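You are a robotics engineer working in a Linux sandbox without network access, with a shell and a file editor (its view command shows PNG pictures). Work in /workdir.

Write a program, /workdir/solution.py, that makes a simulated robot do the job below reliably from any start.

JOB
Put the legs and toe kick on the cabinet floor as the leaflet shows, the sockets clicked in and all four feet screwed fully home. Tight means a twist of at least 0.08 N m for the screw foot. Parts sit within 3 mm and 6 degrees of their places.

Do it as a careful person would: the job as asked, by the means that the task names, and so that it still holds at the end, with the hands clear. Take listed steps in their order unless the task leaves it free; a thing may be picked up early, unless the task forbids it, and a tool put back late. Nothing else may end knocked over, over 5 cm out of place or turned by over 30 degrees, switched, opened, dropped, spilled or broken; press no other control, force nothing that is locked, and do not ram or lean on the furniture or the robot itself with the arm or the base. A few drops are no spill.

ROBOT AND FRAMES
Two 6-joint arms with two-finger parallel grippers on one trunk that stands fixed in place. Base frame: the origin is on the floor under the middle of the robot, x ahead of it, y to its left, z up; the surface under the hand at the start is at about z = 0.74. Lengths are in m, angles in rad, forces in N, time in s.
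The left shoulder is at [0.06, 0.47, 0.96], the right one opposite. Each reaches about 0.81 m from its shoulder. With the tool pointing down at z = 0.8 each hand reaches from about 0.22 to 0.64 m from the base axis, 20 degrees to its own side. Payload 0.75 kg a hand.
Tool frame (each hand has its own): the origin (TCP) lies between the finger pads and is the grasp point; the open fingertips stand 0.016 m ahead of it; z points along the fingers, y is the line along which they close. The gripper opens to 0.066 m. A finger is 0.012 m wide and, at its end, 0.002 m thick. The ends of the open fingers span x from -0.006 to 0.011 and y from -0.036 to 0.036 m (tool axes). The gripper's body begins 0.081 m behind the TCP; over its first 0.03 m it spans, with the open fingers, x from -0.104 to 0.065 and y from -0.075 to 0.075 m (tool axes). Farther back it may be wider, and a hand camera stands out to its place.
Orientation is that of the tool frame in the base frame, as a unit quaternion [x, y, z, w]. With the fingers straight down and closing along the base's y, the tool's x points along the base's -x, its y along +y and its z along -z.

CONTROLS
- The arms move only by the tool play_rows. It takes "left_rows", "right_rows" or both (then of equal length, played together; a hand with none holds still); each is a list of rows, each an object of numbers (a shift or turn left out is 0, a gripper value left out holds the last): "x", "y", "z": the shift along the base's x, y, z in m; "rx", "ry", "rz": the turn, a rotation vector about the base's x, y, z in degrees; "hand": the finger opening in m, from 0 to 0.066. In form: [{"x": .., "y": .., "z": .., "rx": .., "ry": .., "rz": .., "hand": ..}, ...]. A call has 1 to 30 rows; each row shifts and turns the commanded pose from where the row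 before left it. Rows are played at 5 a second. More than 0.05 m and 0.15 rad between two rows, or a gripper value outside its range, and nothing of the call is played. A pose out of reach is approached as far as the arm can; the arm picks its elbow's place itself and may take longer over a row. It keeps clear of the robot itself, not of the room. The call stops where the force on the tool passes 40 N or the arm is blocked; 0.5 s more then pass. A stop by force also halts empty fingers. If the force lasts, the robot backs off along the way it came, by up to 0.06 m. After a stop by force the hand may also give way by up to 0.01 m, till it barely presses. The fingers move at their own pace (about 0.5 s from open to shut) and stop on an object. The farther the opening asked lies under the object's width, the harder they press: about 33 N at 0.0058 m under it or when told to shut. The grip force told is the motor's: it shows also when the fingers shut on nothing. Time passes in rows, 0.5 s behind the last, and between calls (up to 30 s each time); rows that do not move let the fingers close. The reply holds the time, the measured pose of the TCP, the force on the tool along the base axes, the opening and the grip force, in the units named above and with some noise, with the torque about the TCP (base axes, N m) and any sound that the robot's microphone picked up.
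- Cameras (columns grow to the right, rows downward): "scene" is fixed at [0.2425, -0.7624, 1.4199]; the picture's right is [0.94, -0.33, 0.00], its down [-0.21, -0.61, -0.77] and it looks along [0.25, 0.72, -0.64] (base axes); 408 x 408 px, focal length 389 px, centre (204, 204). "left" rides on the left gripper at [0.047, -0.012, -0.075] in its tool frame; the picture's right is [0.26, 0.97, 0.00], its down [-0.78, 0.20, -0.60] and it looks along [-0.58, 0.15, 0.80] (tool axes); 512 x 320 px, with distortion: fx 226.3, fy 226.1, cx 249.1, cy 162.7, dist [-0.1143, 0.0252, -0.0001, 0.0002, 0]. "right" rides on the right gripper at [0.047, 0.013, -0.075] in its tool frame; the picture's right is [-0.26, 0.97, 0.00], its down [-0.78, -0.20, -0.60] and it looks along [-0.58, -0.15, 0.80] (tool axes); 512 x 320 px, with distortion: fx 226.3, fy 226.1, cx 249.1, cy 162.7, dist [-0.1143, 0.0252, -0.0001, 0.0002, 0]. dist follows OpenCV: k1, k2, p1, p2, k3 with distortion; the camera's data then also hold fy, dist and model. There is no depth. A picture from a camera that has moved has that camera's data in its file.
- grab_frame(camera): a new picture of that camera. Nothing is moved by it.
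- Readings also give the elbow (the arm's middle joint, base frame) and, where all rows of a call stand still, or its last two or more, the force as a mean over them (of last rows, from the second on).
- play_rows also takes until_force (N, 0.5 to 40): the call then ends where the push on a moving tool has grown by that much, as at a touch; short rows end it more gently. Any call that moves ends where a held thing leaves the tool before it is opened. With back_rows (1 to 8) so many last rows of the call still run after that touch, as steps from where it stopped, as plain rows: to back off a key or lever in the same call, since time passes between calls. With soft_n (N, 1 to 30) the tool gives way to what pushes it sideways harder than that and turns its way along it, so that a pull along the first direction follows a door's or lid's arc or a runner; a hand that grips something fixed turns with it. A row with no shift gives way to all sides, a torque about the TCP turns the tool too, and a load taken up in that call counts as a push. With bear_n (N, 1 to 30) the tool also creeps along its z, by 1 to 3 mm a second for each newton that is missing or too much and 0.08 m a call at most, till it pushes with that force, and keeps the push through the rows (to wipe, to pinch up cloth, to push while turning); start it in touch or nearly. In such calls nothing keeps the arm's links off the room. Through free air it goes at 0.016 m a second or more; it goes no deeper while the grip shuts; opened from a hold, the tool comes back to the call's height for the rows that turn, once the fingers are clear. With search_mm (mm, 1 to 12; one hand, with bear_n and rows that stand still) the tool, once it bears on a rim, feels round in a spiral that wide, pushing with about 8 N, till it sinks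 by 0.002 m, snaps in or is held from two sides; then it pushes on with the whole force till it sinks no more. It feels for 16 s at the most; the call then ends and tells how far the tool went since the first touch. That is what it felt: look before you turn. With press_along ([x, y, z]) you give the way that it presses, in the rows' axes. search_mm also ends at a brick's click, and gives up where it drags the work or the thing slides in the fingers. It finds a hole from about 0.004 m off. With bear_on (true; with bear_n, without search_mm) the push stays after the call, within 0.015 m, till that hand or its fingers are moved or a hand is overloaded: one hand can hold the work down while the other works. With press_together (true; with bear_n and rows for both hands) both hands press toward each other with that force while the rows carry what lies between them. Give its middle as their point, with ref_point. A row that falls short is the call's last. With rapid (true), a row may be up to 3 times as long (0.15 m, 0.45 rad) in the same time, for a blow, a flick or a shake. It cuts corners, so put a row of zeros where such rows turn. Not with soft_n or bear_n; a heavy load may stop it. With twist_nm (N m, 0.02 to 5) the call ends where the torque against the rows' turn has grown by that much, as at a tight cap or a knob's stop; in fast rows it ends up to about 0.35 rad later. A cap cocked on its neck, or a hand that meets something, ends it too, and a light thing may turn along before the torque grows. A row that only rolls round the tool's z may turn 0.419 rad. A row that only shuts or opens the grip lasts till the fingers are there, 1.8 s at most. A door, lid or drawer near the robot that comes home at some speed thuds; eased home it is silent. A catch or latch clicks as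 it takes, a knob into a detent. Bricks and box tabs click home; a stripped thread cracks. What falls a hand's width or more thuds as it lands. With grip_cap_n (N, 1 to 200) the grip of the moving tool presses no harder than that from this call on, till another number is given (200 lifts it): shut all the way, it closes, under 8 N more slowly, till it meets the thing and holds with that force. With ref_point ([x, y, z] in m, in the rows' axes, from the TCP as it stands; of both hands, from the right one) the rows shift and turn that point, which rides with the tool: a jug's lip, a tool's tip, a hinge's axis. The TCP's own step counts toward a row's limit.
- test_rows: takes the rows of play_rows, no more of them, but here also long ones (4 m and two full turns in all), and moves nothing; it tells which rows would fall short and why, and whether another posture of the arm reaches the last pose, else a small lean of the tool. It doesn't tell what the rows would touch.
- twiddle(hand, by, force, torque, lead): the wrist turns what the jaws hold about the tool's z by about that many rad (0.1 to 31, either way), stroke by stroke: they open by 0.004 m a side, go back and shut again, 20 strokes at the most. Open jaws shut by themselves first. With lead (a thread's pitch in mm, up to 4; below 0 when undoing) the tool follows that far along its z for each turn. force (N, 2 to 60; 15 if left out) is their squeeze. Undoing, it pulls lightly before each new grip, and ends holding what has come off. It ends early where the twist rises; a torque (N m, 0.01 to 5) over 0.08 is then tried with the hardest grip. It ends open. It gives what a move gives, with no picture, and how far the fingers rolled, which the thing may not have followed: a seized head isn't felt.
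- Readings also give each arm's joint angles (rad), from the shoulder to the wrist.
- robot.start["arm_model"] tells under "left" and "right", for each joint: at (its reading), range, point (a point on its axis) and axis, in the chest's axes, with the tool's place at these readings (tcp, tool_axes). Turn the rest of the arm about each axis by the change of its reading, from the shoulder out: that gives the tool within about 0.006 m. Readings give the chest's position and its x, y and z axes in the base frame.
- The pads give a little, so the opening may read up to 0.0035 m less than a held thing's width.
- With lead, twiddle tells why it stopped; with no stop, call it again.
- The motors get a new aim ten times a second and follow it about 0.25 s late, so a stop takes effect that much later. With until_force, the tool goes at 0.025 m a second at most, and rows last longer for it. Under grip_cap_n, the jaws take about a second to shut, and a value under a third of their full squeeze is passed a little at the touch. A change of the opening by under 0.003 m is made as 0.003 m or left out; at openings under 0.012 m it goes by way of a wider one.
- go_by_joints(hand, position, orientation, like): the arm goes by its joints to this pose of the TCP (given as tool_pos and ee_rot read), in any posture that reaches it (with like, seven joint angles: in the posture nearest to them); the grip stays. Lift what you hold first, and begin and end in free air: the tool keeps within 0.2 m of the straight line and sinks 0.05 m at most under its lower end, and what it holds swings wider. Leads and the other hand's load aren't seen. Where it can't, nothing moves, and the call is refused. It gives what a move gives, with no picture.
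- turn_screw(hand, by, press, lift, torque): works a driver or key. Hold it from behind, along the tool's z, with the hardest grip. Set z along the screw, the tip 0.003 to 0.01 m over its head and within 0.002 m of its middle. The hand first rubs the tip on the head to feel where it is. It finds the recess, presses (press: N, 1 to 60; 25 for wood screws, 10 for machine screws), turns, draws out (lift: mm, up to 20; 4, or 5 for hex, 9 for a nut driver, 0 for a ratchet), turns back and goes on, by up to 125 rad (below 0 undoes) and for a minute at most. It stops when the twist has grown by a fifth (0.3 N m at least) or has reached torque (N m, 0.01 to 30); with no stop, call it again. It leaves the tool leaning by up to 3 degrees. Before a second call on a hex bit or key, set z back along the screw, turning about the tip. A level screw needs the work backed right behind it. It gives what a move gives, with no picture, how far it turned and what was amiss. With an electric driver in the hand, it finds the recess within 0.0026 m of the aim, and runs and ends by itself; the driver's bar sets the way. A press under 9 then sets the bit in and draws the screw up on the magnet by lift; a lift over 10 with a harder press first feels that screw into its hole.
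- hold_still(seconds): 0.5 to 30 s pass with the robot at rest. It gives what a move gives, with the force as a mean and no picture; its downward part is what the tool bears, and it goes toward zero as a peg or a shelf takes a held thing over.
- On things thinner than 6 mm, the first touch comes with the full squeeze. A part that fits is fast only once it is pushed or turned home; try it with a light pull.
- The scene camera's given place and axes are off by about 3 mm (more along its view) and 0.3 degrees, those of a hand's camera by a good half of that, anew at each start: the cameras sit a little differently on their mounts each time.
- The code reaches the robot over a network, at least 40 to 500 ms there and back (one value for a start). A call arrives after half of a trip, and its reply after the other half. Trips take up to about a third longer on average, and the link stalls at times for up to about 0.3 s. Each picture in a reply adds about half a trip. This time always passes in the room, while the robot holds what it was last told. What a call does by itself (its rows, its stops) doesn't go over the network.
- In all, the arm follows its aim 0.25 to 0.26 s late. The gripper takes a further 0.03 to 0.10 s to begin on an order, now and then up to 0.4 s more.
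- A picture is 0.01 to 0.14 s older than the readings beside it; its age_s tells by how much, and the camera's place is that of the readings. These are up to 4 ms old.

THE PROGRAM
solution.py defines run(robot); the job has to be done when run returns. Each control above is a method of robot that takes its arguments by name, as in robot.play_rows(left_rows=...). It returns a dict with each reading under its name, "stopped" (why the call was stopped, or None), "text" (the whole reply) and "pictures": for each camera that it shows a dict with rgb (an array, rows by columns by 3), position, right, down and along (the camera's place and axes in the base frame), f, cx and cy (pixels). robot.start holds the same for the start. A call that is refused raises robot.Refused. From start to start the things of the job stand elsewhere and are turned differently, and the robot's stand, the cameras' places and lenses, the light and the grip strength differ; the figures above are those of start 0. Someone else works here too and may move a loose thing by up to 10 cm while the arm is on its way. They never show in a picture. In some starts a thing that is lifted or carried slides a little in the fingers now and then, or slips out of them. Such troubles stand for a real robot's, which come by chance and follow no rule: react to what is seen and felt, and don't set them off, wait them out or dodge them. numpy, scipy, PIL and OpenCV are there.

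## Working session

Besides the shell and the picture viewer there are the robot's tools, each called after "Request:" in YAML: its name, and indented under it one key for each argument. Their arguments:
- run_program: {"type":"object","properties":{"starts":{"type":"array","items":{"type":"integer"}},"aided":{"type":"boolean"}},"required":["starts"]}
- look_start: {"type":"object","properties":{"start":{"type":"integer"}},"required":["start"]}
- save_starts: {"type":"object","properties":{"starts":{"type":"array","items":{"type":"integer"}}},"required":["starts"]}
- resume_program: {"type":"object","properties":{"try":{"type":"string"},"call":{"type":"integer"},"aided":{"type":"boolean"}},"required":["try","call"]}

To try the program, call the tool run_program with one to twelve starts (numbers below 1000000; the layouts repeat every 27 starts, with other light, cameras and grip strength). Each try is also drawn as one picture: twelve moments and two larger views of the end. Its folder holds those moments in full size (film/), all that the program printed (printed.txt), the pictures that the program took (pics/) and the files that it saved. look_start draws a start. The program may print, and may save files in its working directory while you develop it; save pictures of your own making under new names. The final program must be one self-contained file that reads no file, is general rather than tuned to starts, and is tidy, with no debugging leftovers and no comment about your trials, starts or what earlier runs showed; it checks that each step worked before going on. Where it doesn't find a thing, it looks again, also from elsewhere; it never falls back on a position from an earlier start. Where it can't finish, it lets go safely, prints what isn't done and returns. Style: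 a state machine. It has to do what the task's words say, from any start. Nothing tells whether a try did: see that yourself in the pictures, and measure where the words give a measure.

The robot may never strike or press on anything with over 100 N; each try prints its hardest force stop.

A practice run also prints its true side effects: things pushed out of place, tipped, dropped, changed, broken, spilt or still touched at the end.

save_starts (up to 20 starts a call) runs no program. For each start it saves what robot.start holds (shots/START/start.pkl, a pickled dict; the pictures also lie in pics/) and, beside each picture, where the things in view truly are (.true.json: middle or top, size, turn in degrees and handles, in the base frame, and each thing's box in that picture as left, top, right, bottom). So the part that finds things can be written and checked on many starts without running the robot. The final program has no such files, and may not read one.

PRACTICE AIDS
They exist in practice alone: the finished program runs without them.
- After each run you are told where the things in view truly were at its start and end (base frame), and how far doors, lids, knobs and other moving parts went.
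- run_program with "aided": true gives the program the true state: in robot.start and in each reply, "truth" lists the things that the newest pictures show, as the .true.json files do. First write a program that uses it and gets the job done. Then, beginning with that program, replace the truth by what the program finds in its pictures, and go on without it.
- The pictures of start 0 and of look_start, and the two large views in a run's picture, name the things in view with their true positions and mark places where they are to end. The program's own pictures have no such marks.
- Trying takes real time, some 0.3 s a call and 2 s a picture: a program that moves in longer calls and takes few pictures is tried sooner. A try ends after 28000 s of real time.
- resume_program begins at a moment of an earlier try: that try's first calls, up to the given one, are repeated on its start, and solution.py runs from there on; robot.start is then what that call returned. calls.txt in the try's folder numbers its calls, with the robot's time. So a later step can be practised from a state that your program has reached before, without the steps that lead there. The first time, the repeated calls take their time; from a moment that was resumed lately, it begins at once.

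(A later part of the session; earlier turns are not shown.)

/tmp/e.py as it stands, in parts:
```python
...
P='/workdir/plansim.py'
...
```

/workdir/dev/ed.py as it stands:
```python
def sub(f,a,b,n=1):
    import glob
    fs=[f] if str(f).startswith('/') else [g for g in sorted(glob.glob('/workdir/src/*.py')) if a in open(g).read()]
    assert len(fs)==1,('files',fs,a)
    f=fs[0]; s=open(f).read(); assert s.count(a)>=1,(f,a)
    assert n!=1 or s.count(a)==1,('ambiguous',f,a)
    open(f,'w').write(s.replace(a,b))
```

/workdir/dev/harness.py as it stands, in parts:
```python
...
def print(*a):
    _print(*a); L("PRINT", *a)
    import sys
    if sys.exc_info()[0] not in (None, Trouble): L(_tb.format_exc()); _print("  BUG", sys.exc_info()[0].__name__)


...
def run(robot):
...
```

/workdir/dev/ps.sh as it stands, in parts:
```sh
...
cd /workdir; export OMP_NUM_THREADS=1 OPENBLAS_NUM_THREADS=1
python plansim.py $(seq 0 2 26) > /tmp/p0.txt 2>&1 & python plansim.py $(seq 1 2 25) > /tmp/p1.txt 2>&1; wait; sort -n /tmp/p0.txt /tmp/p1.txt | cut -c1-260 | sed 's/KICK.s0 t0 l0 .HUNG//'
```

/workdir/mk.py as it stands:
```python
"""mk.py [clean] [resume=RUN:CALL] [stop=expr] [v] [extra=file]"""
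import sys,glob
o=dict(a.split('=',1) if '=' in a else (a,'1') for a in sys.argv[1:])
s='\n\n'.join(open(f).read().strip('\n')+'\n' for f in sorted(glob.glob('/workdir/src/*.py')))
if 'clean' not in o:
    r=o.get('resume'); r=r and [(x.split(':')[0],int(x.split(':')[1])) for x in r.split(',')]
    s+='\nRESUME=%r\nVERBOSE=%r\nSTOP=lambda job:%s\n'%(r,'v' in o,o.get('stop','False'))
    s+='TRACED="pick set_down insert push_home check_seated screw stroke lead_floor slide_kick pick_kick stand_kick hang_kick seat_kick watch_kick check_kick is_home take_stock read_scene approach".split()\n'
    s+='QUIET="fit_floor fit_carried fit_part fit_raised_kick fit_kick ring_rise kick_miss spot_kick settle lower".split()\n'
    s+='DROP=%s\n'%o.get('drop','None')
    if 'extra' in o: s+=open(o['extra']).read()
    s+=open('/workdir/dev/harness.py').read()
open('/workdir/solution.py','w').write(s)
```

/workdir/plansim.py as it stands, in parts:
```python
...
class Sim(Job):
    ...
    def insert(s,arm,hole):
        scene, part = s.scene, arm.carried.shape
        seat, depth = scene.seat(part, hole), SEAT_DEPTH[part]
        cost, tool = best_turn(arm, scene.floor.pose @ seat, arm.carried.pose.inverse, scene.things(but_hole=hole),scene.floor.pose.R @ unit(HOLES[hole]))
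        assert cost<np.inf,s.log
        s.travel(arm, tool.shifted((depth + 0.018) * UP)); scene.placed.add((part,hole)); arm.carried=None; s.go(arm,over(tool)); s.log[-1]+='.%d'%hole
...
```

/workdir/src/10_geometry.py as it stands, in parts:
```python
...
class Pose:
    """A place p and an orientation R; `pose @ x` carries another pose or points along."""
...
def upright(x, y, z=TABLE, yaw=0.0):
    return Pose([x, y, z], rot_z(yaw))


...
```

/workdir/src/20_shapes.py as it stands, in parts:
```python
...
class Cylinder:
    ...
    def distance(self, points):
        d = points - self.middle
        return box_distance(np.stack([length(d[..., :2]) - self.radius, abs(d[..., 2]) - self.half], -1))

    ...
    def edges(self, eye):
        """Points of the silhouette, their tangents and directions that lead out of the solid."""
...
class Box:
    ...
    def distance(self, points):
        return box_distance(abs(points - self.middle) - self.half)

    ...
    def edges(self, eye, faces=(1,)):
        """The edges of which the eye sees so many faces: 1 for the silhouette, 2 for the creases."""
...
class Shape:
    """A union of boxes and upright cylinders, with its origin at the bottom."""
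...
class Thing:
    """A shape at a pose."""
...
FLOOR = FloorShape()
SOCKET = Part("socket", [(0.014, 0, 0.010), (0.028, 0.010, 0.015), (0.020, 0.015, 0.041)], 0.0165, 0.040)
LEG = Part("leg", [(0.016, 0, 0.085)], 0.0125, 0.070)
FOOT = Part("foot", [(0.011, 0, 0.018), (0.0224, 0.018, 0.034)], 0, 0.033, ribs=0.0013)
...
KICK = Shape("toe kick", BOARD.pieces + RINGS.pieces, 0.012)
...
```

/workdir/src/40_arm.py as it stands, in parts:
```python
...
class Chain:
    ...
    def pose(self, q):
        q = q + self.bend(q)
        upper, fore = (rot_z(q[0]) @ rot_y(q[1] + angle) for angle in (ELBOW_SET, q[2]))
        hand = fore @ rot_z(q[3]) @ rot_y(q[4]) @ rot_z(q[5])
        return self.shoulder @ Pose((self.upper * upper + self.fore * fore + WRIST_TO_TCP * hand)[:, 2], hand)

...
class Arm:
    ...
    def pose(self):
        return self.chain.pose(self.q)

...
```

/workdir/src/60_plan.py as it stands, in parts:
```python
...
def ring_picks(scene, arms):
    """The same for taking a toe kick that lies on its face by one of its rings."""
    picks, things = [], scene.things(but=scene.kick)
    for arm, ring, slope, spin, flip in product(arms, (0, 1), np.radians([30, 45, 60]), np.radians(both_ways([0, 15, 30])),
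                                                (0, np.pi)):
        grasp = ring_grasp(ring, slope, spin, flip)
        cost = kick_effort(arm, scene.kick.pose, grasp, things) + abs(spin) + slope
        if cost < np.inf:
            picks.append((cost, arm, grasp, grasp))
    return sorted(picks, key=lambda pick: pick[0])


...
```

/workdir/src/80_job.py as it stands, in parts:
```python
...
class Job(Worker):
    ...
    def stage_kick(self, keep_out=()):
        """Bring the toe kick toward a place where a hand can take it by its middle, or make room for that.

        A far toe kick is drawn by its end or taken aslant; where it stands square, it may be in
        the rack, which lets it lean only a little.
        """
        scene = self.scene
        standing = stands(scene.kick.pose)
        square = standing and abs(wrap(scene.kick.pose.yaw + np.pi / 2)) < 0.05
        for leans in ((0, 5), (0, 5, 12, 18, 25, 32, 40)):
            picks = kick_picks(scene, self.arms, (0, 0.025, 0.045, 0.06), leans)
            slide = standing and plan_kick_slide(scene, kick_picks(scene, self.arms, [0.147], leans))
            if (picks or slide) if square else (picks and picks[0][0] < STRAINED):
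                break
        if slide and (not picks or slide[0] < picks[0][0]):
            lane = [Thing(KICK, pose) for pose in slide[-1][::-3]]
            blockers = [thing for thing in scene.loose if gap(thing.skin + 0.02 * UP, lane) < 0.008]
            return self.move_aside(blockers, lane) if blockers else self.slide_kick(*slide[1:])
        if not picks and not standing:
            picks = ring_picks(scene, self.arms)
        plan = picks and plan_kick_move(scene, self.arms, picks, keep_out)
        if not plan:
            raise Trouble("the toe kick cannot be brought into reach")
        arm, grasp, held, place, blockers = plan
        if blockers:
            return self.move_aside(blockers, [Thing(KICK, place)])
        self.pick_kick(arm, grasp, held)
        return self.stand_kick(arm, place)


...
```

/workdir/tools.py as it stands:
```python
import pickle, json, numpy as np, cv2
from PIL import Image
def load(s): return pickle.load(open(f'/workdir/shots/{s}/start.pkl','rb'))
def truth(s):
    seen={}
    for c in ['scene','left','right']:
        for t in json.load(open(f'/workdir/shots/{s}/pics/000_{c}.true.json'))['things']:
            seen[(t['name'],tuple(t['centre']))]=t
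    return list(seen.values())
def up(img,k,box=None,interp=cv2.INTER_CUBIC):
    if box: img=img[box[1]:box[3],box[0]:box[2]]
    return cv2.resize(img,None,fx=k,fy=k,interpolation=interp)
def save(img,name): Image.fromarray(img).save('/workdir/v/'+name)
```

```bash
cd /workdir; cat dev/edges.json; cat > dev/stress.py <<'E'
import sys; sys.path.insert(0,'/workdir')
import plansim as P
from plansim import *
base=truth
E=json.load(open('/workdir/dev/edges.json'))
NAMES=('cabinet leg','leg socket','screw foot')
def frame(n):
    """table offset of a layout: x of the rack, y of the middle"""
    T=base(n); P_=np.array([t['centre'][:2] for t in T if t['name'] in NAMES])
    return np.array([E[str(n)],(P_[:,1].min()+P_[:,1].max())/2])
def synth(seed):
    r=np.random.default_rng(seed); a=int(r.integers(27)); m=r.choice([-1,1])
    big=[dict(t) for t in base(a) if t['name'] in('cabinet floor','toe kick')]
    things=[]
    for t in big:
        if t['name']=='cabinet floor':
            t['centre']=list(np.array(t['centre'])+[*r.normal(0,.008,2),0]); t['yaw']+=r.normal(0,2)
        p=upright(*t['centre'][:2],yaw=np.radians(t['yaw']))
        things.append(Thing(FLOOR,p) if t['name']=='cabinet floor' else Thing(KICK,p@Pose([0,-.026,0])))
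    f=[t for t in things if t.shape is FLOOR][0].pose
    things.append(Thing(Shape("rack", [Box([0, -0.16, 0], [0.09, 0.16, 0.03])]), upright((f@FLOOR.skin)[:,0].max() + 0.002, f.p[1])))
    out=list(big)
    for name,shape in zip(NAMES,(LEG,SOCKET,FOOT)):
        k=0
        while k<4:
            b=int(r.integers(27)); t=r.choice([t for t in base(b) if t['name']==name])
            c=np.array(t['centre'][:2])-frame(b)+frame(a)+r.normal(0,.006,2)
            if min(np.hypot(c[0]-.06,c[1]-s*.47) for s in(1,-1))>.75 or abs(c[1])>.55 or c[0]<E[str(a)]+.03: continue
            th=Thing(shape,upright(*c))
            if min(o.distance(th.skin).min() for o in things)<.02: continue
            things.append(th); out.append(dict(name=name,centre=[*c,0],yaw=0)); k+=1
    for t in out:
        t['centre']=[t['centre'][0],t['centre'][1]*m,0]
        if m<0: t['yaw']=180-t['yaw']
    return a,m,out
if __name__=='__main__':
    for seed in range(int(sys.argv[1]),int(sys.argv[2])):
        a,m,T=synth(seed); P.truth=lambda n:T
        t0=time.time()
        j=Sim(a if a!=20 else 19); j.MOST_STEPS=60; j.run()
        print(seed,'lay',a,m,'%.0fs'%(time.time()-t0),' '.join(j.log) if 'FAIL' in j.log else '%d ops '%len(j.log)+' '.join(l for l in j.log if 'K' in l or 'FL' in l),flush=True)
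E
export OMP_NUM_THREADS=1 OPENBLAS_NUM_THREADS=1
(timeout 540 python dev/stress.py 0 40 > /tmp/s0.txt 2>&1 & timeout 540 python dev/stress.py 40 80 > /tmp/s1.txt 2>&1; wait); cat /tmp/s0.txt /tmp/s1.txt | cut -c1-200 | sed 's/KICK.s0 t0 l0 .HUNG//'
```

```text
{"0": 0.2580000000000001, "1": 0.2540000000000001, "2": 0.30600000000000016, "3": 0.27000000000000013, "4": 0.2540000000000001, "5": 0.2500000000000001, "6": 0.2500000000000001, "7": 0.2580000000000001, "8": 0.30600000000000016, "9": 0.2620000000000001, "10": 0.30200000000000016, "11": 0.2660000000000001, "12": 0.2580000000000001, "13": 0.24600000000000008, "14": 0.2500000000000001, "15": 0.30600000000000016, "16": 0.2540000000000001, "17": 0.31000000000000016, "18": 0.2540000000000001, "19": 0.24600000000000008, "20": 0.2500000000000001, "21": 0.21000000000000005, "22": 0.2540000000000001, "23": 0.2620000000000001, "24": 0.2540000000000001, "25": 0.2580000000000001, "26": 0.2540000000000001}0 lay 22 1 5s 21 ops RFLOOR(36,0,-90) RKICK[s45 t-39 l5 ]>(48,-33,-90) R
1 lay 12 1 6s 21 ops RFLOOR(36,0,-90) RKICK[s45 t-39 l5 ]>(54,-33,-75) R
2 lay 22 -1 5s 20 ops LFLOOR(36,0,-90) LKICK[s-45 t39 l-5 ]>(46,27,-149) L
3 lay 21 -1 5s 19 ops LKICK[s25 t-29 l-32 ]>(58,30,90) L
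4 lay 19 1 5s 20 ops LFLOOR(35,-4,-85) RKICK[s45 t-39 l5 ]>(42,-36,-75) R
5 lay 18 1 6s 19 ops LFLOOR(36,-1,-90) LKICK[s0 t10 l18 ]>(55,21,-105) L
6 lay 12 1 5s 19 ops RFLOOR(36,0,-90) RKICK[s45 t-39 l5 ]>(57,-33,-90) R
7 lay 25 1 6s 21 ops LFLOOR(36,-2,-85) RKICK[s45 t-50 l5 ]>(54,-33,-75) R
8 lay 19 -1 5s 20 ops RFLOOR(35,2,-90) LKICK[s-45 t39 l-5 ]>(51,30,-135) L
9 lay 11 1 6s 20 ops LFLOOR(36,-2,-85) RKICK[s45 t-39 l5 ]>(45,-36,-90) R
10 lay 20 1 5s 21 ops LFLOOR(36,-1,-90) RKICK[s45 t-39 l5 ]>(58,-42,-90) R
11 lay 3 -1 8s 21 ops LFLOOR(36,0,-90) RKICK[s60 t-50 l5 ]>(48,-33,-90) R
12 lay 16 -1 5s 20 ops RFLOOR(35,2,-90) LKICK[s-45 t39 l-5 ]>(46,30,-75) L
13 lay 24 1 5s 19 ops RKICK[s45 t-50 l5 ]>(54,-33,-90) R
14 lay 4 1 7s 21 ops LFLOOR(36,-4,-79) RKICK[s-25 t29 l40 ]>(60,-42,90) R
15 lay 25 1 9s 22 ops LFLOOR(36,-4,-79) RKICK[s45 t-50 l5 ]>(54,-39,-90) R
16 lay 14 1 5s 21 ops LFLOOR(36,0,-90) RKICK[s45 t-50 l5 ]>(48,-33,-75) R
17 lay 20 1 5s 21 ops LFLOOR(36,-1,-90) RKICK[s45 t-39 l5 ]>(46,-33,-90) R
18 lay 24 -1 6s 19 ops LKICK[s-45 t50 l-5 ]>(36,33,-105) L
19 lay 15 -1 4s 20 ops LFLOOR(38,0,-90) LKSLIDE[l-5]>(64,27) q0.75!K LKICK[s-25 t29 l-5 ]>(54,24,-90) L
20 lay 24 -1 4s 21 ops RFLOOR(36,0,-90) LKICK[s-45 t50 l-5 ]>(58,33,-90) L
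21 lay 8 1 5s 21 ops LFLOOR(38,0,-90) LKICK[s25 t-29 l-32 ]>(57,24,90) L
22 lay 20 -1 5s 20 ops RFLOOR(36,1,-90) LKICK[s-45 t39 l-5 ]>(49,33,-105) L
23 lay 0 1 7s 23 ops RFLOOR(36,2,-95) RKSLIDE[l-25]>(63,-29) RKICK[s0 t20 l5 ]>(58,-27,105) R
24 lay 10 -1 6s 24 ops LFLOOR(38,0,-90) RKSLIDE[l5]>(64,-28) q0.72!K RKICK[s0 t-29 l5 ]>(57,-36,-90) R
25 lay 13 -1 8s 20 ops LFLOOR(35,-2,-90) RKICK[s60 t-39 l5 ]>(48,-36,-90) R
26 lay 23 -1 9s 20 ops RKICK[s60 t-50 l5 ]>(58,-33,-90) R
27 lay 0 1 7s 22 ops RFLOOR(36,4,-100) RKSLIDE[l-25]>(63,-29) RKICK[s0 t20 l-5 ]>(57,-33,59) RKICK[s0 t-10 l0 ]HUNG
28 lay 17 1 5s 21 ops LFLOOR(38,0,-90) RKICK[s60 t-20 l40 ]>(54,-21,-90) R
29 lay 25 -1 8s 22 ops RFLOOR(36,4,-100) LKICK[s-45 t50 l-5 ]>(40,36,-135) L
30 lay 2 -1 5s 21 ops Rs45 q0.78!K>(38,8) RFLOOR(38,1,-90) LKSLIDE[l-5]>(64,27) LKICK[s-25 t29 l-5 ]>(49,33,-75) L
31 lay 14 1 6s 20 ops RFLOOR(36,0,-90) RKICK[s45 t-50 l5 ]>(34,-33,-90) R
32 lay 23 -1 9s 20 ops LFLOOR(36,0,-90) RKICK[s60 t-50 l5 ]>(58,-33,-90) R
33 lay 23 -1 9s 21 ops LFLOOR(36,0,-90) RKICK[s60 t-50 l5 ]>(58,-33,-90) R
34 lay 1 -1 9s 21 ops LFLOOR(36,-1,-90) RKICK[s60 t-50 l5 ]>(46,-33,-90) R
35 lay 2 -1 4s 22 ops RFLOOR(38,0,-90) LKSLIDE[l-5]>(64,27) LKICK[s-25 t29 l-5 ]>(57,33,-120) L
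36 lay 10 -1 6s 21 ops LFLOOR(38,-1,-90) RKSLIDE[l5]>(64,-28) q0.72!K RKICK[s0 t-29 l5 ]>(52,-27,-90) R
37 lay 4 1 7s 22 ops LFLOOR(36,-4,-79) RKICK[s-25 t29 l40 ]>(57,-30,105) R
38 lay 6 -1 5s 20 ops RFLOOR(36,1,-90) LKICK[s-45 t39 l-5 ]>(51,30,-135) L
39 lay 26 1 6s 22 ops LFLOOR(36,-1,-90) RKSLIDE[l-25]>(64,-30) RKICK[s0 t29 l5 ]>(51,-33,90) R
40 lay 15 1 5s 22 ops RFLOOR(38,0,-90) RKSLIDE[l5]>(64,-27) q0.75!K RKICK[s25 t-29 l5 ]>(52,-33,-90) R
41 lay 17 1 4s 20 ops LFLOOR(38,0,-90) RKICK[s60 t-20 l40 ]>(54,-21,-90) R
42 lay 2 1 5s 22 ops LFLOOR(38,0,-90) RKSLIDE[l5]>(64,-27) RKICK[s25 t-29 l5 ]>(58,-42,-105) R
43 lay 13 1 7s 21 ops RFLOOR(35,5,-100) LKICK[s-60 t39 l-5 ]>(49,33,-135) L
44 lay 18 -1 6s 20 ops RFLOOR(36,1,-90) RKICK[s0 t-10 l-18 ]>(55,-24,-75) R
45 lay 24 1 5s 21 ops LFLOOR(36,0,-90) RKICK[s45 t-50 l5 ]>(48,-33,-90) R
46 lay 13 1 5s 21 ops LFLOOR(35,6,-100) LKICK[s-60 t39 l-5 ]>(54,21,-105) L
47 lay 2 1 5s 23 ops RFLOOR(38,0,-90) RKSLIDE[l5]>(64,-27) RKICK[s25 t-29 l5 ]>(57,-24,-75) R
48 lay 3 -1 9s 21 ops RFLOOR(36,0,-90) RKICK[s60 t-50 l5 ]>(51,-33,-90) R
49 lay 1 -1 9s 21 ops LFLOOR(36,-4,-80) RKICK[s60 t-50 l5 ]>(54,-36,-90) R
50 lay 21 1 5s 18 ops RKICK[s-25 t29 l32 ]>(58,-30,75) R
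51 lay 10 1 5s 23 ops RFLOOR(38,1,-90) LKSLIDE[l-5]>(64,27) q0.72!K LKICK[s-25 t29 l-5 ]>(52,27,-90) L
52 lay 26 1 6s 21 ops LFLOOR(35,-5,-80) RKSLIDE[l-25]>(64,-30) RKICK[s0 t29 l0 ]HUNG
53 lay 20 -1 5s 21 ops RFLOOR(36,1,-90) LKICK[s-45 t39 l-5 ]>(49,33,-105) L
54 lay 8 -1 6s 20 ops RFLOOR(38,0,-90) RKICK[s-25 t29 l32 ]>(57,-24,90) R
55 lay 26 1 7s 22 ops LFLOOR(36,-1,-90) RKSLIDE[l-25]>(64,-30) RKICK[s0 t29 l5 ]>(48,-33,90) R
56 lay 9 1 5s 21 ops LFLOOR(36,0,-90) RKICK[s45 t-39 l5 ]>(60,-39,-90) R
57 lay 1 1 6s 20 ops RFLOOR(36,0,-90) LKICK[s-60 t50 l-5 ]>(48,33,-90) L
58 lay 13 -1 8s 20 ops LFLOOR(35,-7,-80) RKICK[s60 t-39 l5 ]>(52,-39,-90) R
59 lay 21 1 5s 18 ops RKICK[s-25 t29 l32 ]>(55,-30,119) R
60 lay 4 -1 6s 21 ops RFLOOR(36,2,-94) LKICK[s25 t-29 l-40 ]>(57,30,75) L
61 lay 11 -1 6s 21 ops RFLOOR(35,2,-90) LKICK[s-45 t39 l-5 ]>(43,30,-135) L
62 lay 12 1 4s 19 ops RKICK[s60 t-29 l-5 ]>(54,-24,-135) R
63 lay 12 1 5s 21 ops RFLOOR(36,0,-90) RKICK[s45 t-39 l5 ]>(57,-33,-90) R
64 lay 13 1 5s 21 ops LFLOOR(36,1,-90) LKICK[s-60 t39 l-5 ]>(49,33,-90) L
65 lay 4 -1 8s 22 ops RFLOOR(36,0,-90) LKICK[s25 t-29 l-40 ]>(45,33,90) L
66 lay 25 1 7s 21 ops LFLOOR(35,-5,-80) RKICK[s45 t-50 l5 ]>(54,-39,-90) R
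67 lay 21 -1 4s 19 ops LKICK[s25 t-29 l-32 ]>(58,33,90) L
68 lay 13 -1 8s 19 ops LFLOOR(35,-4,-85) RKICK[s60 t-39 l5 ]>(49,-36,-90) R
69 lay 1 1 6s 20 ops RFLOOR(36,2,-95) LKICK[s-60 t50 l-5 ]>(51,33,-105) L
70 lay 17 -1 5s 20 ops RFLOOR(38,0,-90) LKICK[s-60 t20 l-40 ]>(45,33,-105) L
71 lay 25 -1 12s 22 ops RFLOOR(36,3,-100) LKICK[s-45 t50 l-5 ]>(48,33,-75) L
72 lay 25 1 8s 22 ops LFLOOR(36,-1,-85) RKICK[s45 t-50 l5 ]>(43,-33,-90) R
73 lay 22 -1 5s 20 ops LFLOOR(35,3,-90) LKICK[s-45 t39 l-5 ]>(51,33,-135) L
74 lay 5 1 7s 21 ops LFLOOR(36,0,-90) LKICK[s-60 t50 l-5 ]>(52,30,-90) L
75 lay 17 -1 5s 21 ops RFLOOR(38,0,-90) LKICK[s-60 t20 l40 ]>(49,36,-14) L
76 lay 15 1 5s 23 ops RFLOOR(38,0,-90) RKSLIDE[l5]>(64,-27) q0.75!K RKICK[s25 t-29 l5 ]>(58,-27,-75) R
77 lay 1 1 6s 19 ops RFLOOR(36,2,-95) LKICK[s-60 t50 l-5 ]>(51,33,-105) L
78 lay 19 -1 5s 19 ops RFLOOR(36,1,-90) LKICK[s-45 t39 l-5 ]>(46,27,-149) L
79 lay 2 1 5s 21 ops RFLOOR(38,0,-90) Ls45 q0.79!K>(41,11) RKSLIDE[l5]>(64,-27) RKICK[s25 t-29 l5 ]>(52,-36,-75) R
```

```bash
cd /workdir; cat > dev/stress2.py <<'E'
import sys; sys.path.insert(0,'/workdir'); sys.path.insert(0,'/workdir/dev')
import stress as S, plansim as P
from plansim import *
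for seed in range(int(sys.argv[1]),int(sys.argv[2])):
    r=np.random.default_rng(seed+1000)
    a=int(r.choice([n for n in range(27) if n!=20])); T=[dict(t) for t in S.base(a)]
    k=[t for t in T if t['name']=='toe kick'][0]; c0=np.array(k['centre'])
    others=[]
    for t in T:
        p=upright(*t['centre'][:2],yaw=np.radians(t['yaw']))
        if t['name']=='cabinet floor': others.append(Thing(FLOOR,p))
        elif t['name'] in S.NAMES: others.append(Thing(dict(zip(S.NAMES,(LEG,SOCKET,FOOT)))[t['name']],p))
    for _ in range(500):
        c=c0+[*r.uniform(-.08,.08,2),0]; yaw=r.choice([-90,90])+r.uniform(-20,20)
        th=Thing(KICK,upright(*c[:2],yaw=np.radians(yaw))@Pose([0,-.026,0]))
        if c[0]<.73 and min(th.distance(o.skin).min() for o in others)>.01: break
    k['centre']=list(c); k['yaw']=yaw; P.truth=lambda n:T
    t0=time.time(); j=Sim(a); j.MOST_STEPS=60; j.run()
    print(seed,'lay',a,np.round(c[:2],2),round(yaw),'%.0fs'%(time.time()-t0),'%d ops '%len(j.log)+' '.join(l for l in j.log if 'K' in l or 'FL' in l or 'FAIL' in l),flush=True)
E
export OMP_NUM_THREADS=1 OPENBLAS_NUM_THREADS=1
(timeout 540 python dev/stress2.py 0 60 > /tmp/s0.txt 2>&1 & timeout 540 python dev/stress2.py 60 120 > /tmp/s1.txt 2>&1; wait); cat /tmp/s0.txt /tmp/s1.txt | grep -c ops;  cat /tmp/s0.txt /tmp/s1.txt | grep -B1 -E "FAIL|!K" | cut -c1-200 | sed 's/KICK.s0 t0 l0 .HUNG//' | grep -E "FAIL|!K|cannot"
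```

```text
120
1 lay 24 [ 0.6  -0.06] 85 7s 20 ops LFLOOR(36,0,-90) RKICK[s-60 t50 l5 ]>(55,-39,105) Ll59 q0.75!K>(30,3) R
18 lay 24 [0.61 0.03] 103 8s 20 ops LFLOOR(36,0,-90) LKICK[s60 t-50 l-5 ]>(49,33,59) Ll59 q0.75!K>(30,3) L
31 lay 24 [0.57 0.  ] 82 6s 20 ops LFLOOR(36,0,-90) Ll55 q0.61!K>(30,3) RKICK[s-45 t50 l5 ]>(45,-30,150) R
40 lay 7 [ 0.67 -0.1 ] 97 7s 22 ops RFLOOR(36,-1,-90) RKICK[s-45 t10 l-40  q0.67!K]>(52,-18,90) R
46 lay 0 [0.67 0.05] -91 5s 20 ops LKSLIDE[l-5]>(65,26) q0.67!K LKICK[s-45 t29 l-5 ]>(55,33,-120) L
KICK: the toe kick cannot be brought into reach
66 lay 25 [0.67 0.  ] 101 4s 15 ops LFLOOR(36,-4,-80) FAIL
KICK: the toe kick cannot be brought into reach
67 lay 1 [ 0.69 -0.06] 93 3s 14 ops RFLOOR(36,0,-90) FAIL
68 lay 2 [ 0.71 -0.18] 91 5s 22 ops LFLOOR(38,0,-90) RKICK[s-45 t10 l-40  q0.63!K]>(57,-27,90) R
75 lay 24 [ 0.57 -0.06] 98 6s 20 ops LFLOOR(36,0,-90) Ll59 q0.71!K>(30,3) RKICK[s-45 t29 l18 ]>(55,-36,119) R
78 lay 24 [0.67 0.03] -80 9s 20 ops LFLOOR(36,0,-90) LKICK[s-60 t39 l-18 ]>(39,33,-90) Ll59 q0.75!K>(30,3) L
KICK: the toe kick cannot be brought into reach
80 lay 15 [ 0.73 -0.07] 89 2s 12 ops RFLOOR(39,-2,-85) FAIL
91 lay 15 [ 0.72 -0.02] 79 7s 22 ops RFLOOR(39,-2,-85) RKSLIDE[l-40]>(66,-39) q0.79!K RKICK[s0 t20 l-5 ]>(60,-39,75) R
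KICK: the toe kick cannot be brought into reach
96 lay 14 [ 0.68 -0.07] 109 3s 13 ops RFLOOR(36,0,-90) FAIL
104 lay 24 [ 0.62 -0.1 ] 108 7s 20 ops LFLOOR(36,0,-90) Ll55 q0.69!K>(30,3) RKICK[s-45 t10 l32 ]>(55,-36,119) R
KICK: the toe kick cannot be brought into reach
109 lay 15 [ 0.72 -0.06] 81 2s 12 ops RFLOOR(39,-2,-85) FAIL
```

```bash
cd /workdir; cat dev/ed.py; python - <<'E'
exec(open('/workdir/dev/ed.py').read())
sub(0,"""        if not picks and not standing:
            picks = ring_picks(scene, self.arms)
""","""        picks = picks or ring_picks(scene, self.arms)
""")
sub(0,"The same for taking a toe kick that lies on its face by one of its rings.","The same for taking the toe kick by one of its rings, where its top edge cannot be had.")
E
export OMP_NUM_THREADS=1 OPENBLAS_NUM_THREADS=1
for s in 66 67 80 96 109; do python dev/stress2.py $s $((s+1)); done
```

```text
def sub(f,a,b,n=1):
    import glob
    fs=[f] if str(f).startswith('/') else [g for g in sorted(glob.glob('/workdir/src/*.py')) if a in open(g).read()]
    assert len(fs)==1,('files',fs,a)
    f=fs[0]; s=open(f).read(); assert s.count(a)>=1,(f,a)
    assert n!=1 or s.count(a)==1,('ambiguous',f,a)
    open(f,'w').write(s.replace(a,b))
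66 lay 25 [0.67 0.  ] 101 12s 22 ops LFLOOR(36,-4,-80) RKICK[s-110 t0 l0 ]>(51,-36,150) RKICK[s0 t0 l0 ]HUNG
67 lay 1 [ 0.69 -0.06] 93 7s 21 ops RFLOOR(36,0,-90) RKICK[s-110 t0 l0 ]>(57,-30,59) RKICK[s0 t0 l0 ]HUNG
80 lay 15 [ 0.73 -0.07] 89 7s 19 ops RFLOOR(39,-2,-85) RKICK[s-110 t0 l0 ]>(55,-36,119) RKICK[s0 t0 l0 ]HUNG
96 lay 14 [ 0.68 -0.07] 109 7s 20 ops RFLOOR(36,0,-90) RKICK[s-110 t0 l0 ]>(58,-42,105) RKICK[s0 t0 l0 ]HUNG
109 lay 15 [ 0.72 -0.06] 81 7s 19 ops RFLOOR(39,-2,-85) RKICK[s-110 t0 l0 ]>(55,-15,75) RKICK[s0 t10 l0 ]HUNG
```

```bash
cd /workdir; ls runs | tail -15; cat dev/harness.py; for s in 54 58 62; do grep -E "^STEP" runs/054_start$s/log.txt 2>/dev/null | grep KICK | head -3; done
```

```text
051_start51
052_start53
053_start44
054_start54
054_start55
054_start56
054_start57
054_start58
054_start59
054_start60
054_start61
054_start62
054_start63
054_start64
054_start65


# ================================================================ development harness
import pickle as _pk, time as _time, os as _os, traceback as _tb
np.set_printoptions(precision=1, suppress=True, linewidth=200)
_SH = {"cabinet floor": FLOOR, "socket": SOCKET, "leg": LEG, "foot": FOOT, "toe kick": KICK}
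_TN = {"socket": "leg socket", "leg": "cabinet leg", "foot": "screw foot", "toe kick": "toe kick", "cabinet floor": "cabinet floor"}
_LOG = open("log.txt", "w")
_print = print
_depth = [0]


def L(*a):
    _print("  " * _depth[0] + " ".join(str(x) for x in a), file=_LOG, flush=True)


def print(*a):
    _print(*a); L("PRINT", *a)
    import sys
    if sys.exc_info()[0] not in (None, Trouble): L(_tb.format_exc()); _print("  BUG", sys.exc_info()[0].__name__)


class Proxy:
    def __init__(s, robot, n=0):
        s.r, s.start, s.Refused, s.n, s.truth, s.clock = robot, robot.start, robot.Refused, n, robot.start.get("truth"), 0
        s.f = open("log.pkl", "wb"); _pk.dump(("start", n, {}, dict(robot.start)), s.f)

    def __getattr__(s, name):
        def call(**k):
            drop = False
            if DROP and name == "play_rows":
                arm = s.job.arms["right_rows" in k]; rows = k[arm.name + "_rows"]
                if "left" not in s.__dict__:
                    s.left = int(np.random.default_rng(int(s.start["pictures"]["scene"]["rgb"].sum()) + s.n // 1000).integers(*DROP))
                if arm.carried and arm.carried.shape is KICK and s.left >= 0:
                    if s.left < len(rows):
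                        rows = rows[:s.left + 2] + [{}] * 3; rows[s.left] = dict(rows[s.left], hand=0.03); rows[-2] = dict(hand=0.0)
                        k = {arm.name + "_rows": rows}; drop = True; L("PRINT forced drop")
                        s.left = -1
                    else: s.left -= len(rows)
            try:
                rep = getattr(s.r, name)(**k)
                if drop: rep = dict(rep, stopped="dropped", **{arm.name + "_opening": 0.0})
            except s.Refused as e:
                L("REFUSED", name, e); raise
            s.n += 1; s.clock = rep.get("clock", s.clock)
            if rep.get("truth"): s.truth = rep["truth"]
            _pk.dump((name, s.n, k, dict(rep)), s.f); s.f.flush()
            extra = [l for l in rep["text"].split("\n") if "heard" in l or "short" in l or "reach" in l]
            if name != "grab_frame":
                a = "left" if "left_rows" in k or k.get("hand") == "left" else "right"
                rows = k.get(a + "_rows", [])
                if VERBOSE or rep["stopped"] or extra:
                    L("#%d t%.0f" % (s.n, s.clock), a[0], len(rows), {x: y for x, y in k.items() if "rows" not in x and name == "play_rows"} or "", "p", np.array(rep[a + "_tool_pos"]) * 1e3,
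                      "F", np.array(rep.get(a + "_mean force", rep[a + "_contact_force"])), "M", np.array(rep[a + "_moment"]) * 100,
                      "o%.1f" % (rep[a + "_opening"] * 1e3), rep["stopped"] or "", *extra)
            else:
                s.pic = s.n
            return rep
        return call


def _P(p): return None if p is None else (p.p, p.R)
def _T(t): return None if t is None else (t.shape.name, _P(t.pose))
def _t(d): return None if d is None else Thing(_SH[d[0]], Pose(*d[1]))


def export(job):
    sc = job.scene
    return dict(state=job.state.name, table=sc.table and (sc.table.middle-sc.table.half,sc.table.middle+sc.table.half), origin=job.origin and [_P(p) for p in job.origin], floor=_T(sc.floor), kick=_T(sc.kick), rack=sc.rack and _P(sc.rack.pose), loose=[_T(t) for t in sc.loose],
                placed=[(p.name, h) for p, h in sc.placed], tight=set(sc.tight), hung=sc.kick_hung, down=sc.kick_down, turned=list(sc.turned),
                arms=[dict(errors=a.chain.errors, mat=a.mat, carried=_T(a.carried), q=a.q, opening=a.opening, mount=_P(a.mount), aim=a.aim, lead=a.lead, adrift=a.adrift) for a in job.arms])


def restore(job, d):
    sc = job.scene; sc.table = Box(*(d.get("table") or ([.25,-.6,0],[1,.6,2]))); job.origin = d.get("origin") and tuple(p and Pose(*p) for p in d["origin"])
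    job.state = State[d["state"]]; sc.floor, sc.kick, sc.loose = _t(d["floor"]), _t(d["kick"]), [_t(t) for t in d["loose"]]
    sc.rack = d["rack"] and Thing(Shape("rack", [Box([0, -0.16, 0], [0.09, 0.16, 0.03])]), Pose(*d["rack"]))
    sc.placed = {(_SH[n], h) for n, h in d["placed"]}; sc.tight = set(d.get("tight", ())); sc.kick_hung = d["hung"]; sc.kick_down = d.get("down", d["hung"]); sc.turned = d.get("turned", [0.0] * 4)
    for a, e in zip(job.arms, d["arms"]):
        a.chain = Chain(a.side, e["errors"]); a.mat, a.carried, a.q, a.opening, a.mount, a.aim, a.lead = e["mat"], _t(e["carried"]), e["q"], e["opening"], Pose(*e["mount"]), e["aim"], e["lead"]; a.adrift = e.get("adrift", True)


def _fmt(x):
    if isinstance(x, Arm): return x.name[0].upper()
    if isinstance(x, Thing): return "%s@%s" % (x.shape.name, _fmt(x.pose))
    if isinstance(x, Pose): return "<%s y%.1f l%.1f>" % (x.p * 1e3, np.degrees(x.yaw), np.degrees(min(x.lean, np.pi - x.lean)))
    if isinstance(x, Shape): return x.name
    if isinstance(x, Fit): return "%s share %.2f n %d" % (_fmt(x.pose), x.share, x.count)
    if isinstance(x, View): return "view"
    if isinstance(x, np.ndarray): return str(x * 1e3)
    if isinstance(x, (list, tuple)): return "[%d]" % len(x) if len(x) > 4 else "[" + ",".join(map(_fmt, x)) + "]"
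    if isinstance(x, float): return '%.1f' % (x * 1e3)
    return str(x)


def _traced(owner, name, quiet=False):
    get, put = (owner.__getitem__, owner.__setitem__) if isinstance(owner, dict) else (lambda n: getattr(owner, n), lambda n, v: setattr(owner, n, v))
    try: f = get(name)
    except (KeyError, AttributeError): return

    def g(*a, **k):
        if not quiet: L(">", name, *[_fmt(x) for x in a if not isinstance(x, Worker)], "#%d" % _PX.n)
        _depth[0] += 1
        try:
            r = f(*a, **k)
        finally:
            _depth[0] -= 1
        if r is not None or quiet: L("  =" if not quiet else "=" + name + "#%d" % _PX.n, _fmt(r))
        return r
    put(name, g)


for _n in TRACED: _traced(Job, _n)
for _n in QUIET: _traced(globals(), _n, True); _traced(Arm, _n, True)


def run(robot):
    global _PX, RESUME
    d = None
    if RESUME:
        def _far(r):
            a = [c for c in _pk.load(open("/workdir/runs/%s/ck.pkl" % r[0], "rb")) if c[0] == r[1]][-1][1]["arms"]
            return sum(length(Chain(s).pose(e["q"]).p - robot.start[k + "_tool_pos"]) for s, k, e in zip((1, -1), ("left", "right"), a))
        RESUME = min(RESUME, key=_far); L("PRINT resume", RESUME, _far(RESUME))
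        n, d = [c for c in _pk.load(open("/workdir/runs/%s/ck.pkl" % RESUME[0], "rb")) if c[0] == RESUME[1]][-1]
        if "pictures" not in robot.start or len(robot.start["pictures"]) < 3:
            robot.start["pictures"] = load_start(RESUME[0])["pictures"]
    _PX = Proxy(robot, RESUME[1] if RESUME else 0)
    job, cks, t0 = Job(_PX), [], _time.process_time()
    _PX.job = job
    if d: restore(job, d)
    while job.state is not State.DONE:
        cks.append((_PX.n, export(job))); _pk.dump(cks, open("ck.pkl", "wb"))
        L("STEP", job.state.name, "call", _PX.n, "t%.0f cpu%.0f" % (_PX.clock, _time.process_time() - t0))
        if STOP(job): break
        try:
            job.step()
        except Exception:
            L(_tb.format_exc()); raise
    L("END call", _PX.n, "t%.0f cpu%.0f" % (_PX.clock, _time.process_time() - t0))
    _print("troubles", job.troubles, "calls", _PX.n)


def load_start(name):
    return _pk.load(open("/workdir/runs/%s/log.pkl" % name, "rb"))[3]
STEP KICK call 353 t811 cpu19
STEP KICK call 369 t850 cpu20
STEP KICK call 388 t895 cpu23
STEP KICK call 433 t1015 cpu29
STEP KICK call 457 t1071 cpu33
STEP KICK call 514 t1209 cpu35
STEP KICK call 382 t862 cpu23
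STEP KICK call 408 t940 cpu30
STEP KICK call 473 t1082 cpu32
```

```bash
cd /workdir; cat > dev/x_ring.py <<'E'

_kp = kick_picks
def kick_picks(scene, arms, alongs, leans):
    return [] if abs(scene.kick.pose.p[1]) < 0.15 and scene.kick.pose.p[0] > 0.62 else _kp(scene, arms, alongs, leans)
E
python mk.py v resume=054_start54:353,054_start58:433,054_start62:382 "stop=job.troubles>3 or job.state.name=='FEET'" extra=dev/x_ring.py; cat dev/s.sh; head -3 runs/054_start54/calls.txt
```

```text
#!/bin/bash
# short log
grep "STEP\|PRINT\|^> \|stopped\|END\|REFUSED\|Error" $(ls -d /workdir/runs/$1* | head -1)/log.txt | cut -c1-${2:-150}
1 0.9 s go_by_joints
2 6.8 s play_rows
3 7.8 s go_by_joints
```

Request:
resume_program:
  try: "054_start54"
  call: 353
  aided: true

```text
start 54: the program ran to its end; ended at 1133 s after 123 calls; force stops 1, the hardest at 40 N; side effects: none; picture: runs/055_start54/film.png
truly, at the start (base frame, m): cabinet floor middle [0.408, 0.037, 0.749], turned -101.0 degrees; cabinet leg middle [0.629, 0.429, 0.782], turned -72.0 degrees; cabinet leg middle [0.471, 0.452, 0.782], turned -34.0 degrees; cabinet leg middle [0.721, -0.281, 0.782], turned -111.0 degrees; cabinet leg middle [0.453, -0.429, 0.782], turned 62.0 degrees; toe kick middle [0.617, 0.027, 0.781], turned 88.0 degrees; leg socket middle [0.403, 0.329, 0.76], turned 139.0 degrees; leg socket middle [0.627, 0.292, 0.76], turned 30.0 degrees; leg socket middle [0.302, 0.388, 0.76], turned -102.0 degrees; leg socket middle [0.511, 0.27, 0.76], turned -166.0 degrees; screw foot middle [0.532, -0.268, 0.757], turned -169.0 degrees; screw foot middle [0.332, -0.361, 0.757], turned -41.0 degrees; screw foot middle [0.413, -0.222, 0.757], turned -118.0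 degrees; screw foot middle [0.329, -0.244, 0.757], turned -93.0 degrees; leaflet middle [0.802, 0.055, 0.873], turned -87.0 degrees
truly, at the end (base frame, m): cabinet floor middle [0.404, 0.039, 0.749], turned -100.0 degrees; cabinet leg middle [0.503, 0.133, 0.806], turned 165.0 degrees; cabinet leg middle [0.376, 0.156, 0.806], turned -107.0 degrees; cabinet leg middle [0.336, -0.06, 0.806], turned 19.0 degrees; cabinet leg middle [0.463, -0.084, 0.806], turned 161.0 degrees; toe kick middle [0.346, 0.05, 0.799], turned -100.0 degrees; leg socket middle [0.503, 0.133, 0.768], turned 34.0 degrees; leg socket middle [0.335, -0.06, 0.768], turned -22.0 degrees; leg socket middle [0.463, -0.084, 0.768], turned -105.0 degrees; leg socket middle [0.375, 0.156, 0.768], turned 144.0 degrees; screw foot middle [0.532, -0.268, 0.757], turned -169.0 degrees; screw foot middle [0.332, -0.361, 0.757], turned -41.0 degrees; screw foot middle [0.413, -0.222, 0.757], turned -118.0 degrees; screw foot middle [0.329, -0.244, 0.757], turned -93.0 degrees
KICK: the toe kick is not where it was
troubles 1 calls 476
```

```bash
cd /workdir; dev/s.sh 055 170; grep -n "fit_kick\|spot_kick" runs/055_start54/log.txt | head -30 | cut -c1-170
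```

```text
PRINT resume ('054_start54', 353) 0.0030325211787876473
STEP KICK call 353 t0 cpu0
> pick_kick R <[-110.    36.5   51. ] y105.0 l30.0> <[-110.    36.5   51. ] y105.0 l30.0> #353
> stand_kick R <[ 580. -300.  740.] y90.0 l0.0> #363
STEP KICK call 375 t862 cpu4
> pick_kick R <[ 0.  0. 70.] y-0.0 l10.0> <[ 0.  0. 70.] y-0.0 l10.0> #375
PRINT KICK: the toe kick is not where it was
STEP RECOVER call 377 t868 cpu4
> take_stock #379
STEP KICK call 407 t960 cpu9
> pick_kick R <[ 0.  0. 70.] y180.0 l10.0> <[ 0.  0. 70.] y180.0 l10.0> #407
> hang_kick R #418
STEP KICK call 470 t1110 cpu11
> check_kick #470
STEP FEET call 476 t1132 cpu11
END call 476 t1132 cpu11
5:  =fit_kick#355 <[643.6  21.9 740. ] y87.4 l0.0> share 0.91 n 294
6:  =fit_kick#355 <[643.6  21.9 740. ] y87.4 l0.0> share 0.91 n 294
8:  =fit_kick#357 <[644.1  21.6 740. ] y87.4 l0.0> share 0.79 n 146
9:  =fit_kick#357 <[643.8  21.8 740. ] y87.4 l0.0> share 0.90 n 457
35:  =fit_kick#377 <[ 569.3 -302.   740. ] y93.2 l0.0> share 0.42 n 99
60:      =fit_kick#407 <[781.4 -10.4 740. ] y96.2 l0.0> share 0.22 n 234
61:      =fit_kick#407 <[769.6   3.6 740. ] y-83.6 l0.0> share 0.29 n 254
62:      =fit_kick#407 <[ 608.7 -303.3  742.2] y93.1 l40.2> share 0.91 n 1818
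63:      =fit_kick#407 <[ 608.7 -303.3  742.2] y93.1 l40.2> share 0.91 n 1818
64:      =fit_kick#407 <[ 609.1 -303.4  741.9] y-86.9 l40.3> share 0.75 n 1502
65:      =fit_kick#407 <[ 609.1 -303.4  741.9] y-86.9 l40.3> share 0.75 n 1505
66:    =spot_kick#407 <[ 608.7 -303.3  742.2] y93.1 l40.2>
81:  =fit_kick#411 <[ 608.7 -302.4  743.3] y93.2 l40.3> share 0.96 n 260
82:  =fit_kick#411 <[ 608.7 -302.3  743.3] y93.2 l40.3> share 0.95 n 258
85:  =fit_kick#414 <[ 611.2 -298.6  738.2] y93.9 l40.0> share 0.90 n 170
86:  =fit_kick#414 <[ 610.  -302.2  740.1] y93.4 l40.2> share 0.88 n 404
```

```bash
cd /workdir; awk 'length>120{print FILENAME":"FNR":"length": "$0}' src/*.py; python - <<'E'
import ast,glob,re,collections
s=''.join(open(f).read() for f in sorted(glob.glob('/workdir/src/*.py')))
t=ast.parse(s); words=collections.Counter(re.findall(r'[A-Za-z_]\w*',s))
defs=set()
for n in ast.walk(t):
    if isinstance(n,(ast.FunctionDef,ast.ClassDef)): defs.add(n.name)
    if isinstance(n,ast.Name) and isinstance(n.ctx,ast.Store): defs.add(n.id)
    if isinstance(n,ast.Attribute) and isinstance(n.ctx,ast.Store): defs.add(n.attr)
    if isinstance(n,ast.alias): defs.add(n.asname or n.name)
print('once:',[d for d in defs if words[d]<2])
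for n in ast.walk(t):
    if isinstance(n,ast.FunctionDef):
        used={x.id for x in ast.walk(n) if isinstance(x,ast.Name) and isinstance(x.ctx,ast.Load)}
        st={x.id for x in ast.walk(n) if isinstance(x,ast.Name) and isinstance(x.ctx,ast.Store)}|{a.arg for a in n.args.args}
        u=st-used-{'_','self'}
        if u: print(n.name,u)
E
```

```text
src/40_arm.py:137:121:             R = self.stance(target, angle).R @ rot_x(np.radians(lean * self.side)) @ rot_z(np.radians(-spin * self.side))
src/40_arm.py:167:121:                 self.lead = np.clip(self.lead + aim + sag(aim) - self.aim - sag(self.aim), -stiction(aim), stiction(aim))
src/40_arm.py:282:123:         """Keep up a push along the fingers while the last joint goes through these readings, or until it meets a twist."""
src/50_vision.py:169:121:     mat = mean_seen(np.array([sample(v.hiding(matness(v.colour)), v.pixels(spots)) for v in views])).reshape(len(xs), -1)
src/50_vision.py:226:125:                 np.linalg.cholesky(np.linalg.inv(4 * np.linalg.inv(fit.information) + jitter)).T) for view, fit in sightings]
src/55_finders.py:35:123:     middle = mean_seen(np.array([sample(image, view.pixels(spots + widest.middle)) for view, image in zip(views, images)]))
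src/55_finders.py:89:128:                                   for radius, z in ((0.0215, -0.003), (0.0215, 0.003), (0.0195, depth), (0.016, depth + 0.003)))
src/60_plan.py:203:123:             options.append((40 * max(reach - 0.53, 0) + 2 * length(goal.p - start.p) + turn + abs(lean) + (yaw > 0), goal))
src/60_plan.py:295:123:     for arm, ring, slope, spin, flip in product(arms, (0, 1), np.radians([30, 45, 60]), np.radians(both_ways([0, 15, 30])),
src/60_plan.py:326:123:     """(arm, grasp, grasp once shut, resting pose, things in the way) to carry the toe kick to where it is easy to take."""
src/60_plan.py:385:129:         return [chain.solve(low.nudged(low.way_to(high) * t)) for t in np.linspace(0, 1, 2 + int(length(high.p - low.p) / 0.02))]
src/70_skills.py:114:125:         self.scene.rack = Thing(Shape("rack", [Box([0, -0.16, 0], [0.09, 0.16, 0.03])]), upright(behind + 0.002, floor.p[1]))
src/70_skills.py:242:124:         return max((pose for pose in poses + [tool] if arm.chain.joints(pose, ELBOW_STRETCHED) is not None or pose is tool),
src/70_skills.py:305:126:         fit = best_fit(fit_part(FOOT, over(seat, rise), views, spread=(0.0005, 0.0005, 0.005)) for rise in (0, THREAD_LENGTH))
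src/70_skills.py:360:122:             stopped = arm.follow([arm.chain.solve((pose @ grasp).shifted(lift)) for pose in way[first:first + 6]], rest=2)
src/70_skills.py:490:121:         watcher = min(self.arms, key=lambda arm: min(length(post.p - arm.pose.p) for post in watching_posts(scene, arm)))
src/80_job.py:112:121:         left = [f"{len(scene.open_holes(part))} {part.name}(s) not in place" for part in PARTS if scene.open_holes(part)]
once: ['__matmul__', 'on_sockets', 'on_legs', 'on_kick', 'on_recover', 'on_calibrate', 'on_feet', 'on_give_up', 'on_check']
in_the_way {'arm'}
calibrate {'number'}
```

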